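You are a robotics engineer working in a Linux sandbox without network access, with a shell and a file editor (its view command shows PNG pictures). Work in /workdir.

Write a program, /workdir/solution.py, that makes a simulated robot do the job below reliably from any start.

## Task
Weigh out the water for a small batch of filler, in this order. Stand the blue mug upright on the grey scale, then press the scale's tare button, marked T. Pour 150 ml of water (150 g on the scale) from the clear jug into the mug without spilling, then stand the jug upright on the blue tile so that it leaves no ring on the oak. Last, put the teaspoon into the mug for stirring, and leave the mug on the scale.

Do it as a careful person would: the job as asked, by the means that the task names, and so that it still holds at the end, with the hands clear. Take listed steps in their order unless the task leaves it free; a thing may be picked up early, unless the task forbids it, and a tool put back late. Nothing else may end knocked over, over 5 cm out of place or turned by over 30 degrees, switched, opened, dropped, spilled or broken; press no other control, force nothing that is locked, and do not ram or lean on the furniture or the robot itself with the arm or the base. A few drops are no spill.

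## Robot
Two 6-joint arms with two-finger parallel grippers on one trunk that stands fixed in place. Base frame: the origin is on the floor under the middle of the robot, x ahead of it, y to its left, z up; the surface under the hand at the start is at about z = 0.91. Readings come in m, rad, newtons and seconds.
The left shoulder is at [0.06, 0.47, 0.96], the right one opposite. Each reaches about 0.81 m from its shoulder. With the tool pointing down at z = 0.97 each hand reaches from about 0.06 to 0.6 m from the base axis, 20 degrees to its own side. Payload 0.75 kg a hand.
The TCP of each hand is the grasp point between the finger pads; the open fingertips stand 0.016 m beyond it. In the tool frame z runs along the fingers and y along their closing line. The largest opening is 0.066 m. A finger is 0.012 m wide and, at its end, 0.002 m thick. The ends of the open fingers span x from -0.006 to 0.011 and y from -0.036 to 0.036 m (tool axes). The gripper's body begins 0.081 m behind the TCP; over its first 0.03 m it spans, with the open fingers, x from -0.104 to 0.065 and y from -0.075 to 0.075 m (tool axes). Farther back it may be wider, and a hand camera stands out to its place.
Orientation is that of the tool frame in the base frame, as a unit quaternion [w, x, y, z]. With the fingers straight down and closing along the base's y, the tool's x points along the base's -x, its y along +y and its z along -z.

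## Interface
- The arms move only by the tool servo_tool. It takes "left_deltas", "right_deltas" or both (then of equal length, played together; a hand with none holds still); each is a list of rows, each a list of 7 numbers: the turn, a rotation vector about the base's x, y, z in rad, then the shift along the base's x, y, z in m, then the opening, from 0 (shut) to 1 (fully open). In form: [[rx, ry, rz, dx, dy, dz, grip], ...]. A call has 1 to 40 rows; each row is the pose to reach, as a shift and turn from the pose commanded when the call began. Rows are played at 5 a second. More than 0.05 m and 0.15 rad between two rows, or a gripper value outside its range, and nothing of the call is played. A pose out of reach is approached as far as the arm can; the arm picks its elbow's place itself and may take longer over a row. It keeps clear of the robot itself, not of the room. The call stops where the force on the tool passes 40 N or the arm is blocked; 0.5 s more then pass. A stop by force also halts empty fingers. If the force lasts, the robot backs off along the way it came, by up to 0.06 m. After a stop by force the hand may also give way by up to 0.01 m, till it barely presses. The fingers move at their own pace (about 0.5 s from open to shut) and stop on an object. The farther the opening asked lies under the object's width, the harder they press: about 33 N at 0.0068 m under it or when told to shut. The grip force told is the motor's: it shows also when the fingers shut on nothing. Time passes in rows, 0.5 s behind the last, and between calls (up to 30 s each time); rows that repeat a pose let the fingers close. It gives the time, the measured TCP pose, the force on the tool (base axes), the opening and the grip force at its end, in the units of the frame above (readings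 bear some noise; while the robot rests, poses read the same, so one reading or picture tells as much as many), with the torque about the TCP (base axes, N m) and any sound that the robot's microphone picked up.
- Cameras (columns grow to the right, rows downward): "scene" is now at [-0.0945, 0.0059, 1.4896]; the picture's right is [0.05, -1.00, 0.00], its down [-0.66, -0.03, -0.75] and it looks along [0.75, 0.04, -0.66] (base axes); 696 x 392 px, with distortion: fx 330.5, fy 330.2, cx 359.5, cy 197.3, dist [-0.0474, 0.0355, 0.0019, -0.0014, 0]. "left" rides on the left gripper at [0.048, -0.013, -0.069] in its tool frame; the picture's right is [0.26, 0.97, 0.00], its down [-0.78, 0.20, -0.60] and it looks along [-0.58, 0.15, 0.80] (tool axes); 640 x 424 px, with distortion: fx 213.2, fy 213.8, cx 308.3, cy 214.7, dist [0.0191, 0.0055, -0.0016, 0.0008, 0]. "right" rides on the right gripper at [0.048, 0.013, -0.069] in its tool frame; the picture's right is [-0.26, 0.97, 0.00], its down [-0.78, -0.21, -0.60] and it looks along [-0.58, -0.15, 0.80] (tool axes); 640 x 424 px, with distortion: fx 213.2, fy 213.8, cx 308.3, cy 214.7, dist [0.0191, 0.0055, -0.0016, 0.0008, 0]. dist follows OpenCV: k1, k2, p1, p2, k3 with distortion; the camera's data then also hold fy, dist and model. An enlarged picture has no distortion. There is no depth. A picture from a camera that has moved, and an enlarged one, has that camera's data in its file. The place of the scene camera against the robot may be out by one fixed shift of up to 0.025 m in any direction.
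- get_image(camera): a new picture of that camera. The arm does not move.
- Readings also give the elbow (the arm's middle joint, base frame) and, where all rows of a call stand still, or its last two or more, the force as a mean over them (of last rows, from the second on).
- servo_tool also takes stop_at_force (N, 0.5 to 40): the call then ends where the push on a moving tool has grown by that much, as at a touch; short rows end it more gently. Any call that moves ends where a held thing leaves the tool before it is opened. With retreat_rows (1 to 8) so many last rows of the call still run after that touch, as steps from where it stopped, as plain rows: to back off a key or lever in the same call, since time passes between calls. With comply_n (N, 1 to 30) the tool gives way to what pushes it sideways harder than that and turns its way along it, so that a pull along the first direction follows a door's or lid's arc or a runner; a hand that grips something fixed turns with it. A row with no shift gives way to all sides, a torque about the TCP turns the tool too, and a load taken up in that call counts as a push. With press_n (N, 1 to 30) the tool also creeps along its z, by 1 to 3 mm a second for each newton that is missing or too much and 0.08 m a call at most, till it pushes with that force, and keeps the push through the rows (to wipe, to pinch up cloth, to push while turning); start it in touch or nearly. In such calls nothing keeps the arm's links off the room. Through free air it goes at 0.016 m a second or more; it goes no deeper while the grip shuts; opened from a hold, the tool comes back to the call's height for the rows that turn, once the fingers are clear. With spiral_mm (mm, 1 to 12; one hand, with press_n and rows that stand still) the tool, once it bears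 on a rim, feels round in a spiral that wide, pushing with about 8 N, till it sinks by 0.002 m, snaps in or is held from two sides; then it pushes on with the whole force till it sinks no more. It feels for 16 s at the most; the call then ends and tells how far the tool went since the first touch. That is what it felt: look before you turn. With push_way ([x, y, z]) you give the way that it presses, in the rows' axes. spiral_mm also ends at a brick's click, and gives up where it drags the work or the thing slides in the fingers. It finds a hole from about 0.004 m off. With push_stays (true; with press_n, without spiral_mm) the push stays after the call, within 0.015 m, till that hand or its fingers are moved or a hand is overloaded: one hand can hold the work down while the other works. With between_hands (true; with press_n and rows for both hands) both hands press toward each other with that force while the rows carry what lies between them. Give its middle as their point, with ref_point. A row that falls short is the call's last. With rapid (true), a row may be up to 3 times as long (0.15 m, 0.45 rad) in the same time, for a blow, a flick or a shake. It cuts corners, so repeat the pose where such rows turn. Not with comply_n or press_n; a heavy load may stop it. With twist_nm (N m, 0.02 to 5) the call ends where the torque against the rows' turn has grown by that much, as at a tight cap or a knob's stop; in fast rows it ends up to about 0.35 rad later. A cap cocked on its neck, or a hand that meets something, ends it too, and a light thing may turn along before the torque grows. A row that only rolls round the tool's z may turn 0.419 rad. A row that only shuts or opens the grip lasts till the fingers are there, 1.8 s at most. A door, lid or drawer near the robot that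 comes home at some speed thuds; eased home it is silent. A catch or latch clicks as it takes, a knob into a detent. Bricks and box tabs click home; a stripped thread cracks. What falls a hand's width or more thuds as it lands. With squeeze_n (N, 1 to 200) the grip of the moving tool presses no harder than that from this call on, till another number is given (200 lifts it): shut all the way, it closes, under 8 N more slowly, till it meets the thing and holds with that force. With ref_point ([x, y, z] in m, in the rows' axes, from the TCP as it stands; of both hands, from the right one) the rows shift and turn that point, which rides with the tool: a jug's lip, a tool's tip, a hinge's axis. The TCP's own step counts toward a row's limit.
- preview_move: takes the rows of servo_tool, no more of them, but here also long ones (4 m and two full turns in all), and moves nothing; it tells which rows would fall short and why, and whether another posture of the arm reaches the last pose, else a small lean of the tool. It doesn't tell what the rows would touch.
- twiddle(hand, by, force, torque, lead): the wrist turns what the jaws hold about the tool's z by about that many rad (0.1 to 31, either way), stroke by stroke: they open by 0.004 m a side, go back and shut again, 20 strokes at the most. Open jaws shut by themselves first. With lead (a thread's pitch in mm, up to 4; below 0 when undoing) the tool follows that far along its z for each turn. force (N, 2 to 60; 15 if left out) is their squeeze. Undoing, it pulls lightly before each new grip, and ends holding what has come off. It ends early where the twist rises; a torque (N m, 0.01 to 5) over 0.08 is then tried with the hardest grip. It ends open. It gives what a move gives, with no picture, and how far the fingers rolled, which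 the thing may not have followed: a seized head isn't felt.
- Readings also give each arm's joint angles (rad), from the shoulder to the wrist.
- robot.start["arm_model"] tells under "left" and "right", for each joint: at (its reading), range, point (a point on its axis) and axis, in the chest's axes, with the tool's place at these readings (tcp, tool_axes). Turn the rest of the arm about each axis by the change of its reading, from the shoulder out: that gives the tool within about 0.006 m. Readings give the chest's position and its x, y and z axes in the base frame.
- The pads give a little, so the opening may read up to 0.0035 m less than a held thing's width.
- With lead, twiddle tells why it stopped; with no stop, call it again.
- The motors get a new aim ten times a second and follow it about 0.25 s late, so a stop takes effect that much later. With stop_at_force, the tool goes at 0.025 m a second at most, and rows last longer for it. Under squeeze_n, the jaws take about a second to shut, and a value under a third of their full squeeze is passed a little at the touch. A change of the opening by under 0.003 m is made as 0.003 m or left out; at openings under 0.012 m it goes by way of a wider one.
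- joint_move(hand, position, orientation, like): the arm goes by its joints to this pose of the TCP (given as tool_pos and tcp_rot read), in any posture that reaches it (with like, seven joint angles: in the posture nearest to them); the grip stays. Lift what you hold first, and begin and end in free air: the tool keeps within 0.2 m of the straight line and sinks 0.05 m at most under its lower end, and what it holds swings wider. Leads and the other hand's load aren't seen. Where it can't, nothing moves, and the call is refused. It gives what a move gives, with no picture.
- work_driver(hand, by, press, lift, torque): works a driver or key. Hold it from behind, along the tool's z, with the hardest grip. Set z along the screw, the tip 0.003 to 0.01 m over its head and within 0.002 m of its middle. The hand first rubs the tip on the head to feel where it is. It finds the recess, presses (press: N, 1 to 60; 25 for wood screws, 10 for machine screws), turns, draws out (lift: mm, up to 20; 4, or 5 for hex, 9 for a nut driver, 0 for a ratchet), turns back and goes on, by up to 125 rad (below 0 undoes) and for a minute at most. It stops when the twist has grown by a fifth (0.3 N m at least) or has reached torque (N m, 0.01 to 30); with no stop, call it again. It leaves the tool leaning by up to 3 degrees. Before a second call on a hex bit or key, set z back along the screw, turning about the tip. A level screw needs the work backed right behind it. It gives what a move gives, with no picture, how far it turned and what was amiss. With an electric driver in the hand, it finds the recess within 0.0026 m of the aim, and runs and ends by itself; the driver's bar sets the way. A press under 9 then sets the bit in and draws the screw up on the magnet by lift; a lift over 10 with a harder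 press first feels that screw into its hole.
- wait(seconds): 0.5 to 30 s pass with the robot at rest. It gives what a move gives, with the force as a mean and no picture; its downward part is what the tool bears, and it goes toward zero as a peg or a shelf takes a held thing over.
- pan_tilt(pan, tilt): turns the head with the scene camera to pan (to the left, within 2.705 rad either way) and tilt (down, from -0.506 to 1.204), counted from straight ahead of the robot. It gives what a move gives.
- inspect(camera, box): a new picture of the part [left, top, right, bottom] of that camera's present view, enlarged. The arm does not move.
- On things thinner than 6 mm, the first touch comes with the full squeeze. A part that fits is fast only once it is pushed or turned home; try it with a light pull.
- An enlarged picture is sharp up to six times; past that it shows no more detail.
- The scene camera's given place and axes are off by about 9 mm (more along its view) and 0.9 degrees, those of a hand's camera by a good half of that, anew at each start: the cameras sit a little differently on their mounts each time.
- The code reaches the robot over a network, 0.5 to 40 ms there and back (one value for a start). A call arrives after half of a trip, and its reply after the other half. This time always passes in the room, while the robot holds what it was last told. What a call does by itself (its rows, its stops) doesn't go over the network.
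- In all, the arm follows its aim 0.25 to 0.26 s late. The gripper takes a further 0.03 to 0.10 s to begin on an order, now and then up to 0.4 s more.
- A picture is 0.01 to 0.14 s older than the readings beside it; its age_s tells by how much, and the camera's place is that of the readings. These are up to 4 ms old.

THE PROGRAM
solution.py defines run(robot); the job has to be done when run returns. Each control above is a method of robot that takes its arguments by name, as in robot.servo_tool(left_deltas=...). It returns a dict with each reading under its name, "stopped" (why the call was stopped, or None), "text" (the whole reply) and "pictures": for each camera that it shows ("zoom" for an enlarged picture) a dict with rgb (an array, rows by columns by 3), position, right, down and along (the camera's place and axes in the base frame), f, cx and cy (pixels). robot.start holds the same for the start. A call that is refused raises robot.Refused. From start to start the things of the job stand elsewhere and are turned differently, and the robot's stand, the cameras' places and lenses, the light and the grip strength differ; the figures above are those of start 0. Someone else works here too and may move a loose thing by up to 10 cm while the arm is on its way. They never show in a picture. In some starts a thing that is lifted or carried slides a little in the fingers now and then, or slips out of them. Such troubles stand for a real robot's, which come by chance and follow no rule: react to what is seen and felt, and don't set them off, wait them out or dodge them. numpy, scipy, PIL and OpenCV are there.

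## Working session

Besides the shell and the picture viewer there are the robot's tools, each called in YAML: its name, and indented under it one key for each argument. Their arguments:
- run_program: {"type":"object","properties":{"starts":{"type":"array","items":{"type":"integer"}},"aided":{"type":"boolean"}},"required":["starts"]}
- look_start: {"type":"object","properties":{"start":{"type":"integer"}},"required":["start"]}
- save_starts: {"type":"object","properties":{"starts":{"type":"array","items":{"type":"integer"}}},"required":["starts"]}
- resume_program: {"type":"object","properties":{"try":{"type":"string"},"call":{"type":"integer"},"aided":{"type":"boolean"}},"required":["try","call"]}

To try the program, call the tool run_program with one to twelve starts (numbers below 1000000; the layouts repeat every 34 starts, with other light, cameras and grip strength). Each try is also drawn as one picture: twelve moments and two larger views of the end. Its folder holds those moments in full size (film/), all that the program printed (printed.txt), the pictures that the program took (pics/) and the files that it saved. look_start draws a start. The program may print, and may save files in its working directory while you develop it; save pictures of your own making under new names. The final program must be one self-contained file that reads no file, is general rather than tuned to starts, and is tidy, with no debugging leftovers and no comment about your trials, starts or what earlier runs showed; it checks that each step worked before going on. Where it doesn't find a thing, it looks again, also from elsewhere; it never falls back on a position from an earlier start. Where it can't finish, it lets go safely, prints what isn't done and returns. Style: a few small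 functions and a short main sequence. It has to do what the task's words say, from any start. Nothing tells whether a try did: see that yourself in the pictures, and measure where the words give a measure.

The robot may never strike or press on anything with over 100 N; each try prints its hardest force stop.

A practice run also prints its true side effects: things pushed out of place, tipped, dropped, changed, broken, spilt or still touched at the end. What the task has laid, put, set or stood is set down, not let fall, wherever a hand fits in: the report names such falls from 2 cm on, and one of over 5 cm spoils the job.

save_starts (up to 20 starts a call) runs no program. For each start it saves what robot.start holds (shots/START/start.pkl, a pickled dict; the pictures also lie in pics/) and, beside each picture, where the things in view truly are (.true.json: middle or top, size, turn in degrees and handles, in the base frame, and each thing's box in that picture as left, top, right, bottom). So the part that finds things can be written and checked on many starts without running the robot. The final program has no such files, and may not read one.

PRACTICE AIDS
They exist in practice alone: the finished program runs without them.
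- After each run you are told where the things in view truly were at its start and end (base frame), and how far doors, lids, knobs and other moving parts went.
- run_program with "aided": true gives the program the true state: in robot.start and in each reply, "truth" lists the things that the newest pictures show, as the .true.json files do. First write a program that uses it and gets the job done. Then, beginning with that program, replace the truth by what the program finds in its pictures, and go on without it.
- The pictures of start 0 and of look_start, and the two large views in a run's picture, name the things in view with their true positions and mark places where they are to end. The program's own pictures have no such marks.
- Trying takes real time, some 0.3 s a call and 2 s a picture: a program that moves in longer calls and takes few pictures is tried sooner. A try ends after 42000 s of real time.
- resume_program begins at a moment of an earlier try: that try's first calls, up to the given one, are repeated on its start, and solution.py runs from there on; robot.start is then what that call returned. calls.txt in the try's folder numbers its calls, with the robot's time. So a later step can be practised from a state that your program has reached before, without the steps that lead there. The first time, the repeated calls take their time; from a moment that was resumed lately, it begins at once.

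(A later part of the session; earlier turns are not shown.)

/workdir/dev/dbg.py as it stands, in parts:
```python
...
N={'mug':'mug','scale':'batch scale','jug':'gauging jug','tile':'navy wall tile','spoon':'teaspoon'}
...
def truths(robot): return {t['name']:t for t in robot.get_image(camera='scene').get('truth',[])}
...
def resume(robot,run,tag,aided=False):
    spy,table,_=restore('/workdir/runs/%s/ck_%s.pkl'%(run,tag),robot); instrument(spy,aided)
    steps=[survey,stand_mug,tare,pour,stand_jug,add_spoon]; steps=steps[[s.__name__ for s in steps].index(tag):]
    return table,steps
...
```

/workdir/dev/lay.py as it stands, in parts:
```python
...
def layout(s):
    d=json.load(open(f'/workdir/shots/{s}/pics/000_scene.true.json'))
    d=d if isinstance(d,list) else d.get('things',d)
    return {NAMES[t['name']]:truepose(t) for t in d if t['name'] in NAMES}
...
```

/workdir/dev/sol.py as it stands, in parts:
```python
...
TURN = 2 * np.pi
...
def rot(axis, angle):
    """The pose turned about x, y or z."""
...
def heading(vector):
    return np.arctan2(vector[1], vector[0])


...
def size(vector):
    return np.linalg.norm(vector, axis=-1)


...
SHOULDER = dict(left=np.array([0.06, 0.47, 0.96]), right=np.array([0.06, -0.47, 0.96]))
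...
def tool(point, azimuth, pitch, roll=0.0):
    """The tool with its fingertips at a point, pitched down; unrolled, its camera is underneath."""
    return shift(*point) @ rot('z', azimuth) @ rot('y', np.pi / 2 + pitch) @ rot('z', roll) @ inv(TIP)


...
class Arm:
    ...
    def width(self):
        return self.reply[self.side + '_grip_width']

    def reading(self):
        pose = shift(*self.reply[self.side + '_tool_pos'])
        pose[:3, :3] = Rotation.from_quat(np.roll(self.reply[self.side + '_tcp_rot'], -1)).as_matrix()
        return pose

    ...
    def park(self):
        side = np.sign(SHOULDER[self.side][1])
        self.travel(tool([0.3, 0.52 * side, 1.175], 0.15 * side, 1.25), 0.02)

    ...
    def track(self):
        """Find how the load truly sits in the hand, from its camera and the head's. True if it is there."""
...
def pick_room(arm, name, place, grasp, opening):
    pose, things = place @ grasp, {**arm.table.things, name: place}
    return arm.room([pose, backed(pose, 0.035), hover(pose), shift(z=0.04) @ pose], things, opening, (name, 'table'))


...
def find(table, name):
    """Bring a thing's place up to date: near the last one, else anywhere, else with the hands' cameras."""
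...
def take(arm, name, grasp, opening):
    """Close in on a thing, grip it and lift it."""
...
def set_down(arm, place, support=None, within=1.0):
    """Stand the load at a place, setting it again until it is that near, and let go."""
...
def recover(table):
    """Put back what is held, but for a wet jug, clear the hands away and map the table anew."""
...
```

```bash
cd /workdir; grep STEP runs/024_start3/log.txt; awk '/STEP stand the mug/{f=1} f' runs/024_start8/log.txt | grep -v -E "inspect|get_image|update|match" | sed 's/(the readings.*//; s/the force on the tool passed its limit//' | cut -c1-170 | sed -n 1,90p
```

```text
   == STEP find the things wall 1 cpu 1
   == STEP stand the mug on the scale wall 51 cpu 6
   == STEP tare the scale wall 110 cpu 12
   == STEP pour the water wall 151 cpu 14
   == STEP stand the jug on the tile wall 1431 cpu 30
   == STEP put the teaspoon into the mug wall 1477 cpu 31
   == STEP stand the mug on the scale wall 52 cpu 6
   CHECKPOINT stand_mug 30
   >> turn_handle mug
   >> take mug
34 servo_tool t53.0 r n35 p[ 454.9 -204.1 1092.9] F[-16.6 -15.2 -11.6] w30.0
35 servo_tool t53.8 r n1 p[ 455.9 -204.4 1094.8] F[-6.7 -4.5 -8.4] w30.0
36 servo_tool t54.5 r n1 p[ 456.6 -204.1 1096.3] F[-4.3 -2.2 -8.5] w30.0
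37 servo_tool t55.3 r n1 p[ 456.7 -204.1 1096.6] F[17.5 16.9 11.2] w30.0
38 servo_tool t56.0 r n1 p[ 456.3 -204.3 1097.4] F[16.3 14.6  7. ] w30.0
   -- register  n142 [-5.  -3.6 -0.5 -8.9 -4.6 -1.4]
   -- spin mug (492 -177 910 y86 t0) (492 -177 910 y86 t0)
41 servo_tool t59.1 r n8 p[ 476.  -219.3 1039.7] F[2.4 3.3 7.6] w30.0
42 servo_tool t59.8 r n1 p[ 477.6 -218.6 1032.4] F[-15.8 -10.7  -4.9] w30.0
   -- register  n101 [-2.2 -0.8  0.3 -2.9 -1.7 -0.9]
45 servo_tool t61.9 r n4 p[ 481.2 -222.7  998.8] F[2.4 3.3 7.5] w30.0
   -- register  n73 [-0.1 -0.1  0.2 -5.9 -6.   2.8]
48 servo_tool t63.4 r n1 p[ 481.2 -222.9  997.1] F[1.1 1.4 7. ] w3.9
49 servo_tool t64.6 r n3 p[ 484.2 -221.1 1019.9] F[ -1.6  -0.1 -12.9] w3.9
   -- register  n0 [ -0.1   0.3   0.2   6.    7.7 -10.5]
   -- register ['mug'] n110 [ -0.8  -0.4   0.4  -6.2 -10.7 -41.8]
   -- track True (496 -176 933 y84 t1) ERR [-0.5 -1.7 -0.3] yaw 84 tilt 0
   >> set_down
53 servo_tool t72.2 r n31 p[ 537.8 -190.  1033.1] F[-27.4 -10.8 -13.4] w3.9
54 servo_tool t72.9 r n1 p[ 536.3 -189.4 1024.9] F[-22.  -10.1 -11.3] w3.9
   -- register  n34 [ -8.1   0.5  -9.5  -7.4   9.7 -18.7]
   -- register ['mug'] n87 [ 2.6  5.1 -2.4  3.6  7.  29.8]
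   -- track True (495 -172 930 y-173 t1) ERR [-1.9 -3.4 -0.9] yaw -175 tilt 1
58 servo_tool t75.0 r n2 p[ 534.7 -194.2 1006.7] F[30.4 13.4  3.2] w3.9
59 servo_tool t75.7 r n1 p[ 533.5 -195.2 1016.2] F[20.9  8.5 -1.7] w3.9
60 servo_tool t76.4 r n1 p[ 532.4 -192.8 1021.4] F[  3.4   1.2 -10.4] w3.9
61 servo_tool t77.2 r n1 p[ 532.5 -194.1 1021. ] F[20.5  9.1  1. ] w3.9
62 servo_tool t77.9 r n1 p[ 532.2 -194.2 1021.1] F[ -9.3  -5.  -10. ] w3.9
63 servo_tool t78.7 r n1 p[ 532.2 -193.3 1025.6] F[-20.7  -9.7 -13. ] w3.9
64 servo_tool t79.4 r n1 p[ 532.1 -192.8 1014.5] F[8.5 3.6 2. ] w3.9
65 servo_tool t80.2 r n1 p[ 532.2 -192.8 1013.4] F[10.6  3.5  4.8] w3.9
66 servo_tool t80.9 r n1 p[ 531.7 -192.8 1007.8] F[11.9  4.3  5.1] w3.9
67 servo_tool t81.6 r n1 p[ 532.1 -192.7 1004.6] F[22.1  8.2 11.8] w3.9
68 servo_tool t82.4 r n1 p[ 532.8 -192.6 1004.1] F[19.7  6.9 15.6] w3.9
   -- descend [ -0.5   1.5  -1.1  10.3 -13.4  -1.6]
   >> release
69 servo_tool t83.6 r n1 p[ 530.8 -192.7 1003. ] F[-10.   -3.6  -4.8] w35.9
70 servo_tool t85.8 r n8 p[ 525.5 -205.7 1073.9] F[-24.5  -8.3 -12.6] w35.9
71 servo_tool t93.8 r n37 p[ 304.8 -523.7 1197.9] F[11.2 -3.1 12.5] w35.9
   >> take mug
73 servo_tool t100.7 r n30 p[ 371.4 -200.2 1048.1] F[1.4 2.  8. ] w40.2
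   -- register  n160 [ 0.1  1.2 -0.1 -2.6  4.  -0.6]
   -- spin mug (492 -174 910 y-175 t0) (492 -174 910 y-177 t0)
76 servo_tool t103.9 r n8 p[ 426.8 -196.8 1006.3] F[ -9.8 -12.2   0.2] w40.2
77 servo_tool t104.6 r n1 p[ 427.9 -196.4 1006. ] F[-2.1 -1.7  9.5] w40.2
78 servo_tool t105.4 r n1 p[ 428.2 -194.8 1005.6] F[-2.9 -1.1 13.2] w40.2
79 servo_tool t106.1 r n1 p[ 428.2 -194.7 1005. ] F[ 0.1  3.2 15.4] w39.8
80 servo_tool t106.8 r n1 p[ 426.3 -193.5 1004.9] F[ 1.3 -1.8 13.8] w40.2
81 servo_tool t107.6 r n1 p[ 426.2 -193.7 1004.6] F[ 1.2  6.  19.3] w39.8
   -- register  n103 [ 1.4  4.1  0.1 -9.6 -6.4  4.4]
84 servo_tool t109.8 r n4 p[ 435.1 -187.4  985.8] F[-18.1 -10.4  24.5] w39.8
85 servo_tool t110.8 r n1 p[ 442.6 -185.8  988.9] F[3.7 5.3 2.5] w39.8 STOP stopped in row 1 (right hand):  at 40 N 
86 servo_tool t112.1 r n2 p[ 441.6 -185.5  988.2] F[1.9 2.7 1.7] w39.8 STOP stopped in row 2 (right hand):  at 40 N 
87 servo_tool t113.5 r n2 p[ 442.6 -186.2  988.5] F[ 1.5 -2.1 -0.6] w39.8 STOP stopped in row 2 (right hand):  at 40 N 
   >> recover
88 servo_tool t114.6 l n3 p[ 303.2  504.3 1193.1] F[ 0.  -0.6 -3.8] w65.9
   >> release
89 servo_tool t115.4 r n1 p[ 443.9 -187.   988.2] F[-13.6 -10.3  13.3] w40.2
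90 servo_tool t117.5 r n8 p[ 417.  -190.8 1026.1] F[  1.9  -0.8 -11.2] w40.2
91 servo_tool t123.9 r n29 p[ 321.5 -526.3 1181.8] F[ 4.2  1.1 -9.5] w40.2
   >> take mug
101 servo_tool t131.9 r n32 p[ 328.4 -200.1 1025.7] F[ 0.2 -0.9  5. ] w40.2
102 servo_tool t132.6 r n1 p[ 323.5 -198.8 1041.8] F[6.4 9.8 0.7] w40.2
103 servo_tool t133.4 r n1 p[ 323.4 -200.2 1045.8] F[ 6.9 14.   3.9] w40.2
   -- register  n188 [-1.7 -0.7  1.   7.2  2.1  2.1]
   -- spin mug (442 -162 910 y-169 t0) (442 -162 910 y-173 t0)
106 servo_tool t136.3 r n7 p[ 378.2 -188.1 1003.8] F[ -9.8 -10.7  -0.9] w40.2
107 servo_tool t137.1 r n1 p[ 379.2 -188.1 1002.5] F[ -6.7 -10.2  -3.3] w40.2
   -- register  n161 [-0.6 -2.3  1.2 -4.7  1.3  6.3]
110 servo_tool t139.3 r n4 p[ 392.2 -188.8  971.1] F[0.6 2.9 7.6] w40.2
111 servo_tool t140.0 r n1 p[ 392.6 -188.9  968.4] F[ -6.3 -11.4  -1.6] w40.2
112 servo_tool t140.8 r n1 p[ 392.4 -187.3  971.1] F[-1.9 -5.6 -7.8] w40.2
   -- register  n127 [ 2.3 -1.9  0.4 -3.6  1.1  6.4]
115 servo_tool t142.5 r n1 p[ 392.8 -186.5  972.6] F[ 0.  -1.4  0. ] w8.6
116 servo_tool t143.8 r n3 p[ 394.3 -183.8  995.5] F[  2.5   2.7 -13.3] w8.6
117 servo_tool t144.6 r n1 p[ 392.9 -187.8  994.3] F[11.  15.6 -3.6] w8.6
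   -- register  n94 [-0.9 -0.5  2.2 -5.   1.5 -0. ]
   -- register ['mug'] n72 [  0.3   1.3  -2.7 -26.2 -26.7   8.3]
   -- track True (445 -164 930 y-168 t2) ERR [ 0.3 -2.7 -2. ] yaw -168 tilt 1
   >> set_down scale
121 servo_tool t150.1 r n19 p[ 588.9  -68.3 1036. ] F[-22.8 -14.   -3.9] w10.1
122 servo_tool t150.8 r n1 p[ 585.6  -64.2 1035.3] F[-5.3 -3.4  8.1] w10.1
123 servo_tool t151.6 r n1 p[ 585.   -62.8 1032.7] F[-17.3  -9.5   6.1] w10.1
124 servo_tool t152.3 r n1 p[ 587.5  -65.7 1032.3] F[-8.2 -4.  15.4] w10.1
125 servo_tool t153.1 r n1 p[ 590.8  -70.2 1031.9] F[ 7.9  5.7 27. ] w9.7
126 servo_tool t154.2 r n1 p[ 588.9  -66.3 1033. ] F[-2.1 -1.7 -2.8] w9.7 STOP stopped in row 1 (right hand):  at 40 N 
```

```bash
cd /workdir; awk '/STEP pour/{f=1} f' runs/024_start1/log.txt | grep -v -E "inspect|get_image|update|match" | sed 's/(the readings.*//; s/the force on the tool passed its limit//' | cut -c1-170 | sed -n 1,60p
```

```text
   == STEP pour the water wall 239 cpu 18
   CHECKPOINT pour 141
   >> turn_handle jug
   >> take jug
144 servo_tool t181.6 l n33 p[ 499.4  176.1 1109.2] F[-15.    9.5  -7.4] w29.9
145 servo_tool t182.3 l n1 p[ 500.9  177.2 1113.7] F[-7.6  3.7 -9.9] w29.9
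146 servo_tool t183.1 l n1 p[ 499.7  176.2 1111.9] F[15.5 -7.5  6.5] w29.9
147 servo_tool t183.8 l n1 p[ 498.1  175.6 1111.1] F[ 9.1 -6.   0.2] w29.9
148 servo_tool t184.5 l n1 p[ 499.9  176.4 1116.7] F[-0.6 -0.1 -8.4] w29.9
   -- register  n176 [-0.4  0.7  2.8 10.8  2.   1.9]
   -- spin jug (520 109 910 y156 t0) (520 109 910 y156 t0)
151 servo_tool t187.4 l n7 p[ 517.8  142.9 1065.4] F[-15.9  10.9  -6. ] w29.9
152 servo_tool t188.2 l n1 p[ 520.5  141.4 1061.7] F[-12.2   8.4  -3.7] w29.9
   -- register  n116 [ 0.1  1.1 -1.3 -3.5  2.5  4.4]
155 servo_tool t190.2 l n4 p[ 524.2  133.7 1025.7] F[ 4.1 -1.9  6.9] w29.9
   -- register  n72 [  1.5   1.6  -0.9   7.3  16.3 -13.1]
158 servo_tool t191.7 l n1 p[ 524.2  133.7 1023.9] F[-13.6   7.5   0.2] w5.5
159 servo_tool t192.8 l n3 p[ 527.6  132.2 1052.5] F[ -3.5   3.  -11.6] w5.5
160 servo_tool t193.6 l n1 p[ 524.7  132.7 1049.4] F[ 22.8 -13.2   0.6] w5.5
   -- register  n55 [ 12.4   3.7   2.  -13.1  33.9  -4.1]
   -- register ['jug'] n90 [ -0.6   1.   -1.  -14.2 -12.  -24.2]
   -- track True (521 108 934 y154 t1) ERR [-1.1  3.9  0.3] yaw 152 tilt 2
   >> set_down
164 servo_tool t196.3 l n6 p[ 520.6  140.  1045. ] F[ 21.6 -14.    2.2] w5.5
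   -- register  n49 [  0.5   0.5  -7.3  -3.2 -20.9  -0.9]
   -- register ['jug'] n75 [-0.1 -1.5  0.7 16.3 -7.7 -7.5]
   -- track True (523 110 931 y170 t2) ERR [-1.4  3.1  1.5] yaw 168 tilt 2
168 servo_tool t198.2 l n2 p[ 521.   142.1 1038.4] F[ 17.5 -13.1  -0.1] w5.5
169 servo_tool t198.9 l n1 p[ 519.9  142.4 1038.3] F[-5.1  3.9 -8.9] w5.5
170 servo_tool t199.6 l n1 p[ 519.8  142.4 1038.5] F[-10.8   7.8 -10.5] w5.5
171 servo_tool t200.3 l n1 p[ 519.5  141.2 1042.7] F[-15.   10.5 -10.3] w5.5
172 servo_tool t201.1 l n1 p[ 519.3  141.4 1038.3] F[ 5.4 -2.9  3.8] w5.5
173 servo_tool t201.8 l n1 p[ 519.2  141.3 1031.1] F[ 3.2 -2.3  5. ] w5.5
174 servo_tool t202.5 l n1 p[ 519.   141.3 1027.1] F[ 3.1 -2.8  4. ] w5.5
175 servo_tool t203.2 l n1 p[ 519.4  141.  1025.3] F[ 3.4 -0.8  6.4] w5.5
176 servo_tool t203.9 l n1 p[ 521.4  141.6 1024.2] F[12.4 -6.  12.8] w5.5
   -- descend [  1.5   0.    1.4  -6.4 -18.   -3.2]
   >> release
177 servo_tool t205.2 l n1 p[ 518.9  142.9 1018. ] F[ 4.6 -3.   5.9] w35.6
178 servo_tool t207.1 l n7 p[ 502.7  156.6 1074.6] F[-1.8  0.5 -8. ] w35.6
179 servo_tool t214.5 l n34 p[ 267.3  525.3 1190. ] F[9.2 2.3 8.6] w35.6
   >> take jug
181 servo_tool t223.5 l n37 p[ 350.9  142.5 1036.7] F[-0.6 -1.   6.1] w39.5
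182 servo_tool t224.2 l n1 p[ 352.   141.7 1038.3] F[-0.2 -2.  -8.3] w39.5
183 servo_tool t225.0 l n1 p[ 351.   141.  1042.5] F[-1.7 -1.7 -8.7] w39.5
   -- register  n182 [  4.9   0.4  -0.4  -6.4  -0.2 -16.4]
   -- spin jug (523 107 910 y170 t0) (523 107 910 y170 t0)
186 servo_tool t227.9 l n8 p[ 420.   130.3 1022.6] F[-8.5 10.7  0.4] w39.5
187 servo_tool t228.6 l n1 p[ 420.8  129.1 1019. ] F[-8.6  9.9 -1.3] w39.5
   -- register  n144 [ 0.3  1.8 -1.1 -4.8 -2.4 -4.8]
190 servo_tool t230.7 l n4 p[439.3 128.7 986.9] F[-4.   2.9  4. ] w39.5
191 servo_tool t231.4 l n1 p[438.8 126.2 988.6] F[-5.8 10.2  0.1] w39.5
   -- register  n130 [-1.2  0.2  0.5 -6.6  2.5 -0.6]
194 servo_tool t233.1 l n1 p[438.9 125.5 989.1] F[-3.2  6.4  3.3] w4.9
195 servo_tool t234.2 l n3 p[ 441.3  123.4 1016.4] F[  1.2  -0.9 -13.4] w4.9
196 servo_tool t234.9 l n1 p[ 439.7  127.5 1012.2] F[  8.6 -15.5  -7.7] w4.9
   -- register  n101 [ -1.1  -0.5  -1.4   5.8 -15.2   1.8]
   -- register ['jug'] n59 [ -4.    0.4   1.4  -7.9  27.2 -15.5]
   -- track True (517 109 933 y169 t2) ERR [-4.6  2.8  3.5] yaw 169 tilt 3
201 servo_tool t240.2 l n18 p[ 667.3   27.8 1063.5] F[-32.   17.4  -9.6] w4.9
```

```bash
cd /workdir; awk '/^7[2-9] |^8[0-4] /{f=1} /^85 /{f=0} f' runs/024_start8/log.txt | cut -c1-120; echo ...; awk '/^126 /{f=1} f' runs/024_start8/log.txt | grep -v -E "inspect|get_image|update|match" | sed 's/(the readings.*//; s/the force on the tool passed its limit//' | cut -c1-150 | head -50; ls runs/024_start8/pics | grep png | awk -F_ '$1>78 && $1<105' | tr '\n' ' '
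```

```text
72 inspect scene
   -- match mug 0.63
   -- update mug True (492 -174 910 y-175 t0)
   >> take mug
73 servo_tool t100.7 r n30 p[ 371.4 -200.2 1048.1] F[1.4 2.  8. ] w40.2
74 inspect scene
75 get_image right
   -- register  n160 [ 0.1  1.2 -0.1 -2.6  4.  -0.6]
   -- match mug 0.74
   -- match mug 0.61
   -- spin mug (492 -174 910 y-175 t0) (492 -174 910 y-177 t0)
76 servo_tool t103.9 r n8 p[ 426.8 -196.8 1006.3] F[ -9.8 -12.2   0.2] w40.2
77 servo_tool t104.6 r n1 p[ 427.9 -196.4 1006. ] F[-2.1 -1.7  9.5] w40.2
78 servo_tool t105.4 r n1 p[ 428.2 -194.8 1005.6] F[-2.9 -1.1 13.2] w40.2
79 servo_tool t106.1 r n1 p[ 428.2 -194.7 1005. ] F[ 0.1  3.2 15.4] w39.8
80 servo_tool t106.8 r n1 p[ 426.3 -193.5 1004.9] F[ 1.3 -1.8 13.8] w40.2
81 servo_tool t107.6 r n1 p[ 426.2 -193.7 1004.6] F[ 1.2  6.  19.3] w39.8
82 inspect scene
83 get_image right
   -- register  n103 [ 1.4  4.1  0.1 -9.6 -6.4  4.4]
   -- match mug 0.41
   -- match mug 0.31
84 servo_tool t109.8 r n4 p[ 435.1 -187.4  985.8] F[-18.1 -10.4  24.5] w39.8
...
126 servo_tool t154.2 r n1 p[ 588.9  -66.3 1033. ] F[-2.1 -1.7 -2.8] w9.7 STOP stopped in row 1 (right hand):  at 40 N 
127 servo_tool t155.6 r n2 p[ 586.7  -64.5 1032.3] F[-1.7 -0.7 -1.5] w9.4 STOP stopped in row 2 (right hand):  at 40 N 
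128 servo_tool t157.0 r n2 p[ 586.1  -65.7 1032.4] F[-1.8 -1.4 -1.6] w9.4 STOP stopped in row 2 (right hand):  at 40 N 
   >> recover
129 servo_tool t158.1 l n3 p[ 303.1  504.5 1193.5] F[ 1.2 -1.3  0.5] w65.9
   >> set_down
130 servo_tool t162.5 r n19 p[ 390.4 -194.5 1003.3] F[-10.7  -3.4  33.2] w8.6
131 servo_tool t163.5 r n1 p[ 395.4 -192.8 1005.1] F[2.9 0.9 1.1] w8.6 STOP stopped in row 1 (right hand):  at 40 N 
132 servo_tool t164.8 r n2 p[ 397.6 -190.3 1005.3] F[ 1.1 -0.6  1.2] w8.6 STOP stopped in row 2 (right hand):  at 45 N 
133 servo_tool t166.0 r n2 p[ 398.6 -190.2 1005.6] F[ 0.4 -2.5 -1. ] w8.6 STOP stopped in row 2 (right hand):  at 40 N 
   >> recover
134 servo_tool t167.2 l n3 p[ 303.1  504.7 1193. ] F[-1.1 -1.5 -3.6] w65.9
   >> set_down
135 servo_tool t168.5 r n3 p[ 398.6 -189.5 1005.5] F[ 1.  -0.9 -0.1] w8.6 STOP stopped in row 3 (right hand):  at 40 N 
136 servo_tool t169.8 r n3 p[ 398.8 -189.1 1005.5] F[ 0.7 -2.3 -1. ] w8.6 STOP stopped in row 3 (right hand):  at 40 N 
137 servo_tool t171.2 r n3 p[ 398.6 -188.8 1005.4] F[ 1.3 -2.6  0.1] w8.6 STOP stopped in row 3 (right hand):  at 40 N 
   >> recover
138 servo_tool t172.3 l n3 p[ 303.3  504.8 1193.2] F[-2.7 -1.3 -4.7] w65.9
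   >> set_down
139 servo_tool t173.5 r n3 p[ 398.7 -188.5 1004.9] F[-15.2 -19.3  29.4] w8.6
140 servo_tool t174.2 r n1 p[ 397.9 -188.  1004.6] F[ -4.4 -14.   33.5] w9.0
141 servo_tool t175.2 r n1 p[ 393.4 -186.8 1003.1] F[-1.4  0.3  0.4] w9.0 STOP stopped in row 1 (right hand):  at 44 N 
142 servo_tool t176.3 r n2 p[ 392.1 -185.1 1002.1] F[ 0.4 -2.4  0.7] w9.0 STOP stopped in row 2 (right hand):  at 47 N 
143 servo_tool t177.6 r n2 p[ 390.3 -184.9 1001.1] F[ 0.  -1.8  1.2] w9.0 STOP stopped in row 2 (right hand):  at 41 N 
   == STEP Put back what is held, but for a wet jug, clear the hands away and map the table anew. wall 277 cpu 19
   CHECKPOINT g 143
   >> recover
144 servo_tool t178.8 l n3 p[ 303.2  504.7 1193.6] F[-1.7 -1.5 -5.6] w65.9
   >> set_down
145 servo_tool t180.0 r n3 p[ 390.1 -184.7 1000.8] F[-0.4 -1.9 -0.1] w9.0 STOP stopped in row 3 (right hand):  at 42 N 
146 servo_tool t181.3 r n2 p[ 388.6 -184.  1000. ] F[ 0.4 -1.3 -0.3] w9.0 STOP stopped in row 2 (right hand):  at 42 N 
147 servo_tool t182.5 r n2 p[ 388.6 -183.9  999.8] F[ 0.4 -2.2  0.5] w9.0 STOP stopped in row 2 (right hand):  at 40 N 
   >> recover
148 servo_tool t183.7 l n3 p[ 303.2  504.8 1193.9] F[-2.7 -2.3 -5.7] w65.9
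   >> set_down
149 servo_tool t185.0 r n3 p[ 387.7 -183.3  999.3] F[ 1.2 -2.3  0.6] w9.0 STOP stopped in row 3 (right hand):  at 40 N 
150 servo_tool t186.2 r n3 p[ 387.5 -183.1  998.9] F[ 0.1 -2.3 -0.8] w9.0 STOP stopped in row 3 (right hand):  at 40 N 
151 servo_tool t187.5 r n3 p[ 387.5 -183.2  998.3] F[ 1.  -2.1  0.1] w9.0 STOP stopped in row 3 (right hand):  at 40 N 
   >> recover
152 servo_tool t188.6 l n3 p[ 303.4  504.8 1194.3] F[-3.4 -1.8 -6.7] w65.9
   >> set_down
153 servo_tool t189.9 r n3 p[ 387.2 -183.1  997.8] F[-0.2 -2.7 -0.3] w9.0 STOP stopped in row 3 (right hand):  at 45 N 
154 servo_tool t191.2 r n2 p[ 386.7 -182.9  997.3] F[ 0.6 -2.1  0.4] w9.0 STOP stopped in row 2 (right hand):  at 40 N 
155 servo_tool t192.5 r n2 p[ 386.5 -182.5  996.6] F[2.1 5.6 3.8] w9.0 STOP stopped in row 2 (right hand):  at 40 N 
   >> recover
156 servo_tool t193.7 l n3 p[ 303.4  504.9 1194.7] F[-3.6 -2.7 -5.5] w65.9
   >> set_down
157 servo_tool t194.8 r n3 p[ 384.8 -182.5  994.7] F[-16.  -15.4  32.2] w9.0
158 servo_tool t195.6 r n1 p[ 385.2 -182.4  995.2] F[2.9 4.1 2.9] w9.0 STOP stopped in row 1 (right hand):  at 40 N 
159 servo_tool t196.8 r n2 p[ 385.9 -182.   995. ] F[ 1.3 -1.8 -0.8] w9.0 STOP stopped in row 2 (right hand):  at 40 N 
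084_zoom.png 087_zoom.png 088_right.png 096_zoom.png 097_right.png 
```

```bash
cd /workdir; awk '/^201 /{f=1} f' runs/024_start1/log.txt | grep -v -E "inspect|get_image|update|match" | sed 's/(the readings.*//; s/the force on the tool passed its limit//' | cut -c1-170 | sed -n 1,36p
```

```text
201 servo_tool t240.2 l n18 p[ 667.3   27.8 1063.5] F[-32.   17.4  -9.6] w4.9
202 servo_tool t241.0 l n1 p[ 668.4   28.  1052.2] F[-11.8   7.8  -3.7] w4.9
203 servo_tool t241.9 l n1 p[ 667.2   26.  1039.4] F[-17.5  10.6  -5. ] w4.9
204 servo_tool t242.6 l n1 p[ 666.9   25.6 1046.8] F[-20.1  11.5  -9.4] w4.9
205 servo_tool t243.3 l n1 p[ 668.2   26.6 1036.8] F[ 20.6 -12.9   2.2] w4.9
206 servo_tool t244.1 l n1 p[ 667.5   26.  1040. ] F[ 3.4 -2.6 -5.6] w4.9
   -- register  n38 [ -1.5   1.4  -1.5 -24.5  -2.2 -21.2]
   -- register  n40 [  0.1  -0.6  -1.6 -22.2  -0.8 -27.6]
   -- register ['jug'] n63 [  2.7  -3.7  -2.2   9.1   8.2 -32.1]
   -- track True (735 -22 956 y135 t1) ERR [0.3 1.4 1.4] yaw 138 tilt 2
212 servo_tool t246.6 l n14 p[ 666.6   25.7 1019.3] F[-19.   10.9  -6.5] w4.9 STOP stopped in row 3 (left hand):  at 40 N 
213 servo_tool t248.1 l n15 p[ 668.    26.  1046.6] F[-27.3  17.4  -9.9] w4.9 STOP stopped in row 5 (left hand):  at 40 N 
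214 servo_tool t249.2 l n13 p[ 668.    24.9 1045.1] F[-29.6  19.5  -9.4] w4.9 STOP stopped in row 3 (left hand):  at 40 N 
215 servo_tool t250.1 l n5 p[ 668.2   27.1 1018.7] F[-23.6  17.   -8. ] w4.9 STOP stopped in row 3 (left hand):  at 40 N 
216 servo_tool t251.3 l n6 p[ 667.1   26.5 1019.6] F[ 7.8 -6.1  2.4] w4.9 STOP stopped in row 4 (left hand):  at 40 N 
217 servo_tool t253.1 l n6 p[ 669.8   28.2 1028.5] F[ 22.2 -14.9  -4.9] w4.9
218 servo_tool t253.9 l n1 p[ 669.2   29.2 1017.6] F[-19.4  11.7  -7.3] w4.9 STOP stopped in row 1 (left hand):  at 40 N 
219 servo_tool t255.0 l n2 p[ 667.    27.5 1017.8] F[-14.    9.9  -3.2] w4.9 STOP stopped in row 2 (left hand):  at 40 N 
220 servo_tool t256.0 l n2 p[ 666.1   29.2 1017.8] F[-20.   12.9  -6.4] w4.9 STOP stopped in row 2 (left hand):  at 40 N 
   >> recover
   >> set_down
221 servo_tool t257.2 l n22 p[ 662.9   30.9 1018.9] F[-18.8  13.3  -4.2] w4.9 STOP stopped in row 4 (left hand):  at 40 N 
222 servo_tool t258.5 l n22 p[ 660.8   31.6 1022.1] F[-28.4  16.9  -7.3] w4.9 STOP stopped in row 5 (left hand):  at 40 N 
223 servo_tool t259.9 l n22 p[ 661.5   34.5 1025.3] F[-28.7  17.6  -7.5] w4.9 STOP stopped in row 5 (left hand):  at 40 N 
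   >> recover
   >> set_down
224 servo_tool t261.0 l n22 p[ 659.4   35.6 1017. ] F[-16.3  11.1  -4.7] w4.9 STOP stopped in row 3 (left hand):  at 40 N 
225 servo_tool t262.1 l n22 p[ 659.2   35.6 1017.3] F[-23.4  14.8  -6.5] w4.9 STOP stopped in row 3 (left hand):  at 40 N 
226 servo_tool t263.3 l n22 p[ 658.4   37.1 1016.5] F[-10.4   5.3  -2. ] w4.9 STOP stopped in row 4 (left hand):  at 40 N 
   >> recover
   >> set_down
227 servo_tool t267.4 l n18 p[ 435.8  134.8 1030.8] F[ 11.  -14.3  -6.2] w4.9
228 servo_tool t268.1 l n1 p[ 437.2  128.  1020.1] F[-8.9 10.9 -3. ] w4.9
229 servo_tool t268.9 l n1 p[ 439.8  126.5 1011. ] F[-7.   7.7 -0.6] w4.9
   -- register  n76 [ -1.3  -0.6  -5.8  -5.6 -22.8   3.6]
   -- register ['jug'] n46 [-3.3  1.   1.5 -0.3  5.7 26.9]
```

```bash
cd /workdir; python - <<'E'
import pickle
d=pickle.load(open('runs/007_start0/data.pkl','rb'))['start']['arm_model']['left']
for j in (d['joints'] if isinstance(d,dict) and 'joints' in d else d): print(j)
E
grep -n CHECKPOINT runs/022_start0/log.txt
cat > solution.py <<'E'
import sys; sys.path.insert(0,'/workdir/dev')
import dbg, sol, numpy as np
from sol import *
def rim(angle,way,pitch,depth): return rot('z', angle) @ tool((0.0365, way * depth/2 / np.tan(pitch), 0.095 - depth), way * np.pi / 2, pitch)
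def run(robot):
    table,steps=dbg.resume(robot,'022_start0','stand_mug'); r=table.robot; L,R=table.arms
    def state(name,arm):
        t=dbg.truths(r)[dbg.N[name]]; return np.array(t['centre'])-arm.reading()[:3,3],t['tilt']
    tests=[('mug',R,'h',(.047,.05),.75),('mug',R,'h',(.046,.024),.8),('mug',R,'h',(.046,.024),1.05),('mug',R,'h',(.046,.068),.45),('mug',R,'h',(.058,.03),1.1),
           ('mug',R,'r',.022,1.2),('mug',R,'r',.022,.8),('mug',R,'r',.022,.6),('mug',R,'r',.032,1.0),
           ('jug',L,'h',(.047,.07),.75),('jug',L,'h',(.047,.07),.45),('jug',L,'h',(.047,.092),.45),('jug',L,'h',(.06,.045),.9),('jug',L,'h',(.047,.035),.75)]
    for name,arm,kind,a,pitch in tests:
        try:
            find(table,name); P=table.things[name]
            if kind=='h': g,o=tool((a[0],0,a[1]),np.pi,pitch),.04
            else: g,o=max((rim(an,w,pitch,a) for an in np.linspace(1.25,TURN-1.25,13) for w in(-1,1)),key=lambda g:pick_room(arm,name,P,g,.03)+0.01*((P@g)[:2,2]@[.9,.4])),.03
            room=pick_room(arm,name,P,g,o)
            if room<0: print(name,kind,a,pitch,'no room %.3f'%room); continue
            take(arm,name,g,o); p0,t0=state(name,arm); out='w%.1f t%.0f'%(1000*arm.width(),t0)
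            for s in (20,15,12,9.5,7.5,6,4.5,3.5,2.5):
                rep=r.servo_tool(**{arm.side+'_deltas':[[0]*7]*6},squeeze_n=s); arm.reply=rep; p,t=state(name,arm)
                out+=' | %.1f: %.0fmm %.0f'%(rep[arm.side+'_grip_force'],1000*size(p-p0),t)
                if size(p-p0)>0.006 or abs(t-t0)>4: break
            r.servo_tool(**{arm.side+'_deltas':[[0]*7]},squeeze_n=200)
            print(name,kind,a,pitch,out)
            arm.track(); set_down(arm,arm.home); arm.park()
        except Trouble as e:
            print(name,kind,a,pitch,e); recover(table)
E
```

```text
at
range
point
axis
slides
tcp
tool_axes
2:   CHECKPOINT survey 0
44:   CHECKPOINT stand_mug 30
121:   CHECKPOINT tare 74
173:   CHECKPOINT pour 105
393:   CHECKPOINT stand_jug 241
430:   CHECKPOINT add_spoon 263
```

resume_program:
  try: "022_start0"
  call: 30
  aided: true

```text
start 0: the program ran to its end; ended at 610 s after 570 calls; force stops 0; side effects: none; picture: runs/025_start0/film.png
truly, at the start (base frame, m): mug middle [0.447, -0.3, 0.957], turned 163.0 degrees; batch scale middle [0.541, -0.045, 0.919], turned 100.0 degrees; batch scale tare button middle [0.616, 0.024, 0.929], slid to -0.0 (shut 0.0, open 0.002); gauging jug middle [0.391, 0.188, 0.97], turned -172.0 degrees; navy wall tile middle [0.629, 0.229, 0.914], turned 17.0 degrees; teaspoon middle [0.321, -0.019, 0.917], turned 156.0 degrees
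truly, at the end (base frame, m): mug middle [0.519, -0.245, 0.957], turned 139.0 degrees; batch scale middle [0.541, -0.045, 0.919], turned 100.0 degrees; batch scale tare button middle [0.616, 0.024, 0.929], slid to -0.0 (shut 0.0, open 0.002); gauging jug middle [0.409, 0.187, 0.97], turned -166.0 degrees; navy wall tile middle [0.629, 0.229, 0.914], turned 17.0 degrees; teaspoon middle [0.321, -0.019, 0.917], turned 156.0 degrees
truly, parts that move: batch scale tare button slides from 0 (shut) to 2 (open) mm: -0 at the start, -0 to -0 on the way, -0 at the end
mug h (0.047, 0.05) 0.75 w8.6 t0 | 20.4: 1mm 0 | 17.2: 0mm 0 | 13.4: 1mm 0 | 9.5: 7mm 10
mug h (0.046, 0.024) 0.8 w14.0 t17 | 19.9: 2mm 16 | 16.8: 2mm 15 | 13.4: 2mm 14 | 10.4: 2mm 14 | 9.9: 2mm 14 | 6.1: 3mm 14 | 7.0: 3mm 14 | 3.2: 3mm 14 | 3.0: 3mm 14
mug h (0.046, 0.024) 1.05 w13.8 t18 | 21.0: 1mm 17 | 16.8: 2mm 17 | 13.5: 1mm 17 | 9.6: 1mm 16 | 9.3: 2mm 16 | 6.5: 1mm 16 | 6.7: 1mm 16 | 3.4: 1mm 16 | 3.3: 2mm 16
mug h (0.046, 0.068) 0.45 the mug is no longer where it was
mug h (0.058, 0.03) 1.1 w13.6 t17 | 19.8: 0mm 17 | 16.7: 0mm 17 | 13.6: 0mm 18 | 9.9: 1mm 18 | 9.7: 1mm 19 | 6.7: 1mm 19 | 6.6: 1mm 19 | 3.3: 1mm 19 | 3.6: 2mm 19
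mug r 0.022 1.2 w5.2 t1 | 20.1: 2mm 1 | 16.4: 2mm 2 | 13.3: 2mm 2 | 9.4: 1mm 2 | 9.8: 2mm 2 | 8.0: 4mm 5 | 6.0: 9mm 8
mug r 0.022 0.8 w7.6 t2 | 20.3: 1mm 2 | 16.3: 1mm 2 | 13.4: 1mm 2 | 10.4: 1mm 3 | 7.9: 17mm 17
mug r 0.022 0.6 w5.0 t3 | 21.0: 2mm 3 | 16.3: 7mm 7
mug r 0.032 1.0 the handle of the mug points elsewhere
jug h (0.047, 0.07) 0.75 w5.2 t1 | 20.8: 2mm 1 | 17.0: 1mm 1 | 14.1: 1mm 1 | 9.9: 1mm 1 | 7.3: 1mm 1 | 7.4: 1mm 1 | 7.4: 2mm 1 | 3.4: 1mm 2 | 4.4: 1mm 2
jug h (0.047, 0.07) 0.45 no room -0.013
jug h (0.047, 0.092) 0.45 no room -0.014
jug h (0.06, 0.045) 0.9 w8.0 t14 | 20.4: 1mm 14 | 17.0: 2mm 14 | 13.6: 2mm 13 | 9.7: 2mm 13 | 9.8: 2mm 13 | 6.9: 2mm 13 | 7.1: 2mm 13 | 3.8: 3mm 12 | 3.6: 3mm 12
jug h (0.047, 0.035) 0.75 w5.6 t13 | 19.9: 1mm 12 | 17.6: 1mm 12 | 13.4: 2mm 12 | 10.3: 2mm 12 | 7.3: 2mm 12 | 6.9: 2mm 12 | 6.7: 2mm 12 | 3.7: 2mm 12 | 3.4: 2mm 12
```

```bash
cd /workdir; python - <<'E'
import pickle, numpy as np
d=pickle.load(open('runs/007_start0/data.pkl','rb'))['start']['arm_model']['left']
for k in d: print(k,np.round(d[k],3).tolist())
E
cat dev/lay.py | head -30; python - <<'E'
import sys; sys.path.insert(0,'/workdir/dev')
from sol import *
from lay import layout
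for s in range(20):
    T=layout(s); print(s,' '.join('%s (%.2f %5.2f %4.0f)'%(n[:2],*T[n][:2,3],np.degrees(heading(T[n][:,0]))) for n in T),'| scale L %.3f R %.3f tile L %.3f'%(*[size((T['scale'][:3,3]-SHOULDER[k])[:2]) for k in SHOULDER],size((T['tile'][:3,3]-SHOULDER['left'])[:2])))
E
```

```text
at [-0.0, -0.337, 0.0, 1.586, 0.0, 1.9, -0.002]
range [[-3.054, 3.054], [-1.815, 1.222], [0.0, 0.0], [0.035, 3.107], [-3.054, 3.054], [-1.833, 2.199], [-3.054, 3.054]]
point [[0.06, 0.47, -0.048], [0.06, 0.47, 0.0], [0.06, 0.47, 0.0], [0.017, 0.47, 0.303], [0.207, 0.47, 0.366], [0.302, 0.47, 0.398], [0.301, 0.47, 0.293]]
axis [[0.0, 0.0, -1.0], [-0.0, 1.0, 0.0], [0.0, 0.0, 0.0], [-0.0, 1.0, 0.0], [-0.949, -0.0, -0.316], [-0.0, 1.0, 0.0], [0.007, 0.0, 1.0]]
import sys; sys.path.insert(0,'/workdir/dev')
import json,glob,numpy as np
from vis import truepose
NAMES={'mug':'mug','batch scale':'scale','gauging jug':'jug','navy wall tile':'tile','teaspoon':'spoon'}
def layout(s):
    d=json.load(open(f'/workdir/shots/{s}/pics/000_scene.true.json'))
    d=d if isinstance(d,list) else d.get('things',d)
    return {NAMES[t['name']]:truepose(t) for t in d if t['name'] in NAMES}
if __name__=='__main__':
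    for s in range(20):
        L=layout(s); print(s,' '.join('%s(%.2f %.2f %4d)'%(k,*L[k][:2,3],np.degrees(np.arctan2(L[k][1,0],L[k][0,0]))) for k in('mug','scale','jug','tile','spoon') if k in L))
0 mu (0.47 -0.31  163) sc (0.54 -0.04  100) ju (0.41  0.19 -172) ti (0.63  0.23   17) sp (0.32 -0.02  156) | scale L 0.705 R 0.642 tile L 0.618
1 mu (0.73 -0.33  -58) sc (0.65 -0.11  -82) ju (0.49  0.12  154) ti (0.74  0.16  -83) sp (0.44 -0.23 -125) | scale L 0.826 R 0.692 tile L 0.748
2 mu (0.40 -0.12    1) sc (0.54  0.10 -172) ju (0.42  0.36  120) ti (0.63  0.31 -140) sp (0.28  0.07  -68) | scale L 0.609 R 0.743 tile L 0.590
3 mu (0.50 -0.20 -142) sc (0.58  0.01  -90) ju (0.44  0.21 -123) ti (0.68  0.25  -96) sp (0.34 -0.09  -54) | scale L 0.697 R 0.705 tile L 0.659
4 mu (0.60 -0.26   90) sc (0.65 -0.01   -6) ju (0.53  0.30  152) ti (0.72  0.35  -38) sp (0.45  0.07  -69) | scale L 0.759 R 0.745 tile L 0.670
5 mu (0.41 -0.19 -171) sc (0.58  0.01  -90) ju (0.55  0.20 -129) ti (0.66  0.34 -172) sp (0.36 -0.05   51) | scale L 0.694 R 0.708 tile L 0.615
6 mu (0.33 -0.17  173) sc (0.46  0.10  -90) ju (0.28  0.34  -46) ti (0.54  0.27 -170) sp (0.30  0.10   76) | scale L 0.541 R 0.693 tile L 0.525
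7 mu (0.47 -0.26  -44) sc (0.54 -0.00  -89) ju (0.39  0.18  155) ti (0.60  0.27   38) sp (0.34  0.04   97) | scale L 0.670 R 0.669 tile L 0.578
8 mu (0.49 -0.19   86) sc (0.63  0.01  -90) ju (0.45  0.17   52) ti (0.67  0.28  -18) sp (0.39 -0.03   78) | scale L 0.735 R 0.743 tile L 0.643
9 mu (0.55 -0.10    1) sc (0.56  0.09 -158) ju (0.38  0.36   88) ti (0.68  0.33   -4) sp (0.32  0.06  145) | scale L 0.624 R 0.747 tile L 0.637
10 mu (0.54 -0.22 -173) sc (0.54 -0.03  -77) ju (0.41  0.32  105) ti (0.58  0.35   73) sp (0.31  0.04  175) | scale L 0.693 R 0.654 tile L 0.532
11 mu (0.49 -0.15 -171) sc (0.57  0.04  106) ju (0.37  0.24   55) ti (0.69  0.28  -87) sp (0.34 -0.00  123) | scale L 0.667 R 0.718 tile L 0.663
12 mu (0.56 -0.24 -139) sc (0.58 -0.03  163) ju (0.42  0.33  134) ti (0.76  0.26    1) sp (0.41 -0.07  118) | scale L 0.722 R 0.686 tile L 0.726
13 mu (0.60 -0.35   26) sc (0.54 -0.10    6) ju (0.49  0.18  -31) ti (0.68  0.16 -180) sp (0.39 -0.17  112) | scale L 0.746 R 0.610 tile L 0.695
14 mu (0.38 -0.22 -115) sc (0.53 -0.04    8) ju (0.33  0.15  150) ti (0.61  0.27   88) sp (0.38 -0.08  -96) | scale L 0.690 R 0.635 tile L 0.585
15 mu (0.46 -0.36   90) sc (0.44 -0.09    6) ju (0.34  0.15  -51) ti (0.64  0.17  151) sp (0.29 -0.16   87) | scale L 0.676 R 0.536 tile L 0.653
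16 mu (0.52 -0.29  -45) sc (0.54 -0.02  -88) ju (0.43  0.18 -168) ti (0.61  0.21   71) sp (0.36 -0.22   73) | scale L 0.683 R 0.654 tile L 0.605
17 mu (0.66 -0.36   56) sc (0.61 -0.10  -90) ju (0.45  0.09 -165) ti (0.76  0.18  162) sp (0.45 -0.26 -100) | scale L 0.796 R 0.667 tile L 0.752
18 mu (0.61 -0.31  135) sc (0.64  0.05  -20) ju (0.44  0.28   83) ti (0.75  0.33   23) sp (0.42  0.10   56) | scale L 0.715 R 0.780 tile L 0.707
19 mu (0.46 -0.43  116) sc (0.54 -0.17 -104) ju (0.35  0.07   -9) ti (0.64  0.01   -8) sp (0.33 -0.35  100) | scale L 0.797 R 0.565 tile L 0.744Traceback (most recent call last):
  File "<stdin>", line 3, in <module>
    return _wrapfunc(a, 'round', decimals=decimals, out=out)
    return _wrapit(obj, method, *args, **kwds)
    result = getattr(arr, method)(*args, **kwds)
numpy._core._exceptions._UFuncOutputCastingError: Cannot cast ufunc 'multiply' output from dtype('float64') to dtype('bool') with casting rule 'same_kind'
```

```bash
cd /workdir; awk '/STEP pour/{f=1} f' runs/024_start4/log.txt | grep -v -E "inspect|get_image|match|servo|register" | cut -c1-170 | sed -n 1,30p; for s in 1 2 3 4 5 6 7 8; do python - <<E
import re,numpy as np
F=[np.linalg.norm([float(x) for x in m.split()]) for m in re.findall(r'F\[([^\]]*)\]',open('runs/024_start$s/log.txt').read())]
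print($s,np.percentile(F,[50,90,99]).round(0))
E
done
```

```text
   == STEP pour the water wall 228 cpu 17
   CHECKPOINT pour 148
   -- update mug True (618 -9 928 y-171 t0)
   -- update jug True (538 316 910 y154 t0)
   >> turn_handle jug
   >> take jug
   -- spin jug (538 316 910 y154 t0) (538 316 910 y154 t0)
   -- track True (537 312 927 y148 t4) ERR [-42.4  87.6  -1.3] yaw 149 tilt 2
   >> set_down
   -- track True (535 316 929 y133 t0) ERR [-44.5  86.    0.6] yaw 135 tilt 1
   -- descend [-1.8 -0.   0.8 -3.1 -1.6  5. ]
   >> release
   -- update jug True (538 319 910 y135 t0)
   >> recover
   -- update scale True (652 -3 910 y-7 t0)
   -- update tile True (668 -78 910 y-7 t0)
   -- update cup True (838 -93 910 y174 t0)
   -- update spoon True (452 80 910 y-68 t0)
   -- update mug True (618 -9 928 y-171 t0)
   -- update jug True (538 319 910 y136 t0)
   -- update mug True (618 -9 928 y-171 t0)
   -- update jug True (538 319 910 y136 t0)
   >> turn_handle jug
   >> take jug
   -- spin jug (538 319 910 y136 t0) (538 319 910 y136 t0)
   -- track True (536 309 927 y128 t5) ERR [-43.5  87.9  -0.1] yaw 130 tilt 3
   >> set_down
   -- track True (540 320 926 y134 t0) ERR [-42.6  88.7  -2. ] yaw 135 tilt 2
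   -- descend [-0.7  0.8 -0.8 -1.3 -6.9  9. ]
   >> release
1 [13. 26. 34.]
2 [14. 24. 28.]
3 [11. 26. 30.]
4 [13. 27. 37.]
5 [12. 28. 34.]
6 [ 9. 19. 25.]
7 [ 8. 21. 32.]
8 [10. 27. 38.]
```

```bash
cd /workdir; grep -h "spin" runs/025_start0/log.txt runs/024_start6/log.txt | awk '{print}' | grep mug; ls runs/025_start0/spin* runs/024_start6/spin*; grep -n -B12 "spin mug" runs/025_start0/log.txt | grep -E "spin|get_image" | tail -6
```

```text
   -- spin mug (473 -313 910 y163 t0) (473 -313 910 y163 t0)
   -- spin mug (472 -312 910 y162 t0) (472 -312 910 y162 t0)
   -- spin mug (473 -310 910 y162 t0) (473 -310 910 y162 t0)
   -- spin mug (471 -310 910 y164 t0) (471 -310 910 y164 t0)
   -- spin mug (543 -265 910 y160 t0) (543 -265 910 y160 t0)
   -- spin mug (546 -266 910 y162 t0) (546 -266 910 y162 t0)
   -- spin mug (545 -266 910 y162 t0) (545 -266 910 y162 t0)
   -- spin mug (545 -266 910 y161 t0) (545 -266 910 y148 t0)
   -- spin mug (542 -264 910 y161 t0) (542 -264 910 y139 t0)
   -- spin mug (328 -190 910 y-24 t0) (328 -190 910 y-40 t0)
   -- spin mug (328 -190 910 y-37 t0) (328 -190 910 y-47 t0)
   -- spin mug (327 -187 910 y-90 t0) (327 -187 910 y108 t0)
   -- spin mug (327 -187 910 y114 t0) (327 -187 910 y109 t0)
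runs/024_start6/spin_111.pkl
runs/024_start6/spin_177.pkl
runs/024_start6/spin_215.pkl
runs/024_start6/spin_37.pkl
runs/024_start6/spin_55.pkl
runs/024_start6/spin_92.pkl
runs/025_start0/spin_142.pkl
runs/025_start0/spin_198.pkl
runs/025_start0/spin_218.pkl
runs/025_start0/spin_275.pkl
runs/025_start0/spin_326.pkl
runs/025_start0/spin_36.pkl
runs/025_start0/spin_373.pkl
runs/025_start0/spin_419.pkl
runs/025_start0/spin_435.pkl
runs/025_start0/spin_495.pkl
runs/025_start0/spin_552.pkl
runs/025_start0/spin_80.pkl
436-326 get_image right
440:   -- spin mug (545 -266 910 y162 t0) (545 -266 910 y162 t0)
506-373 get_image right
510:   -- spin mug (545 -266 910 y161 t0) (545 -266 910 y148 t0)
575-419 get_image right
579:   -- spin mug (542 -264 910 y161 t0) (542 -264 910 y139 t0)
```

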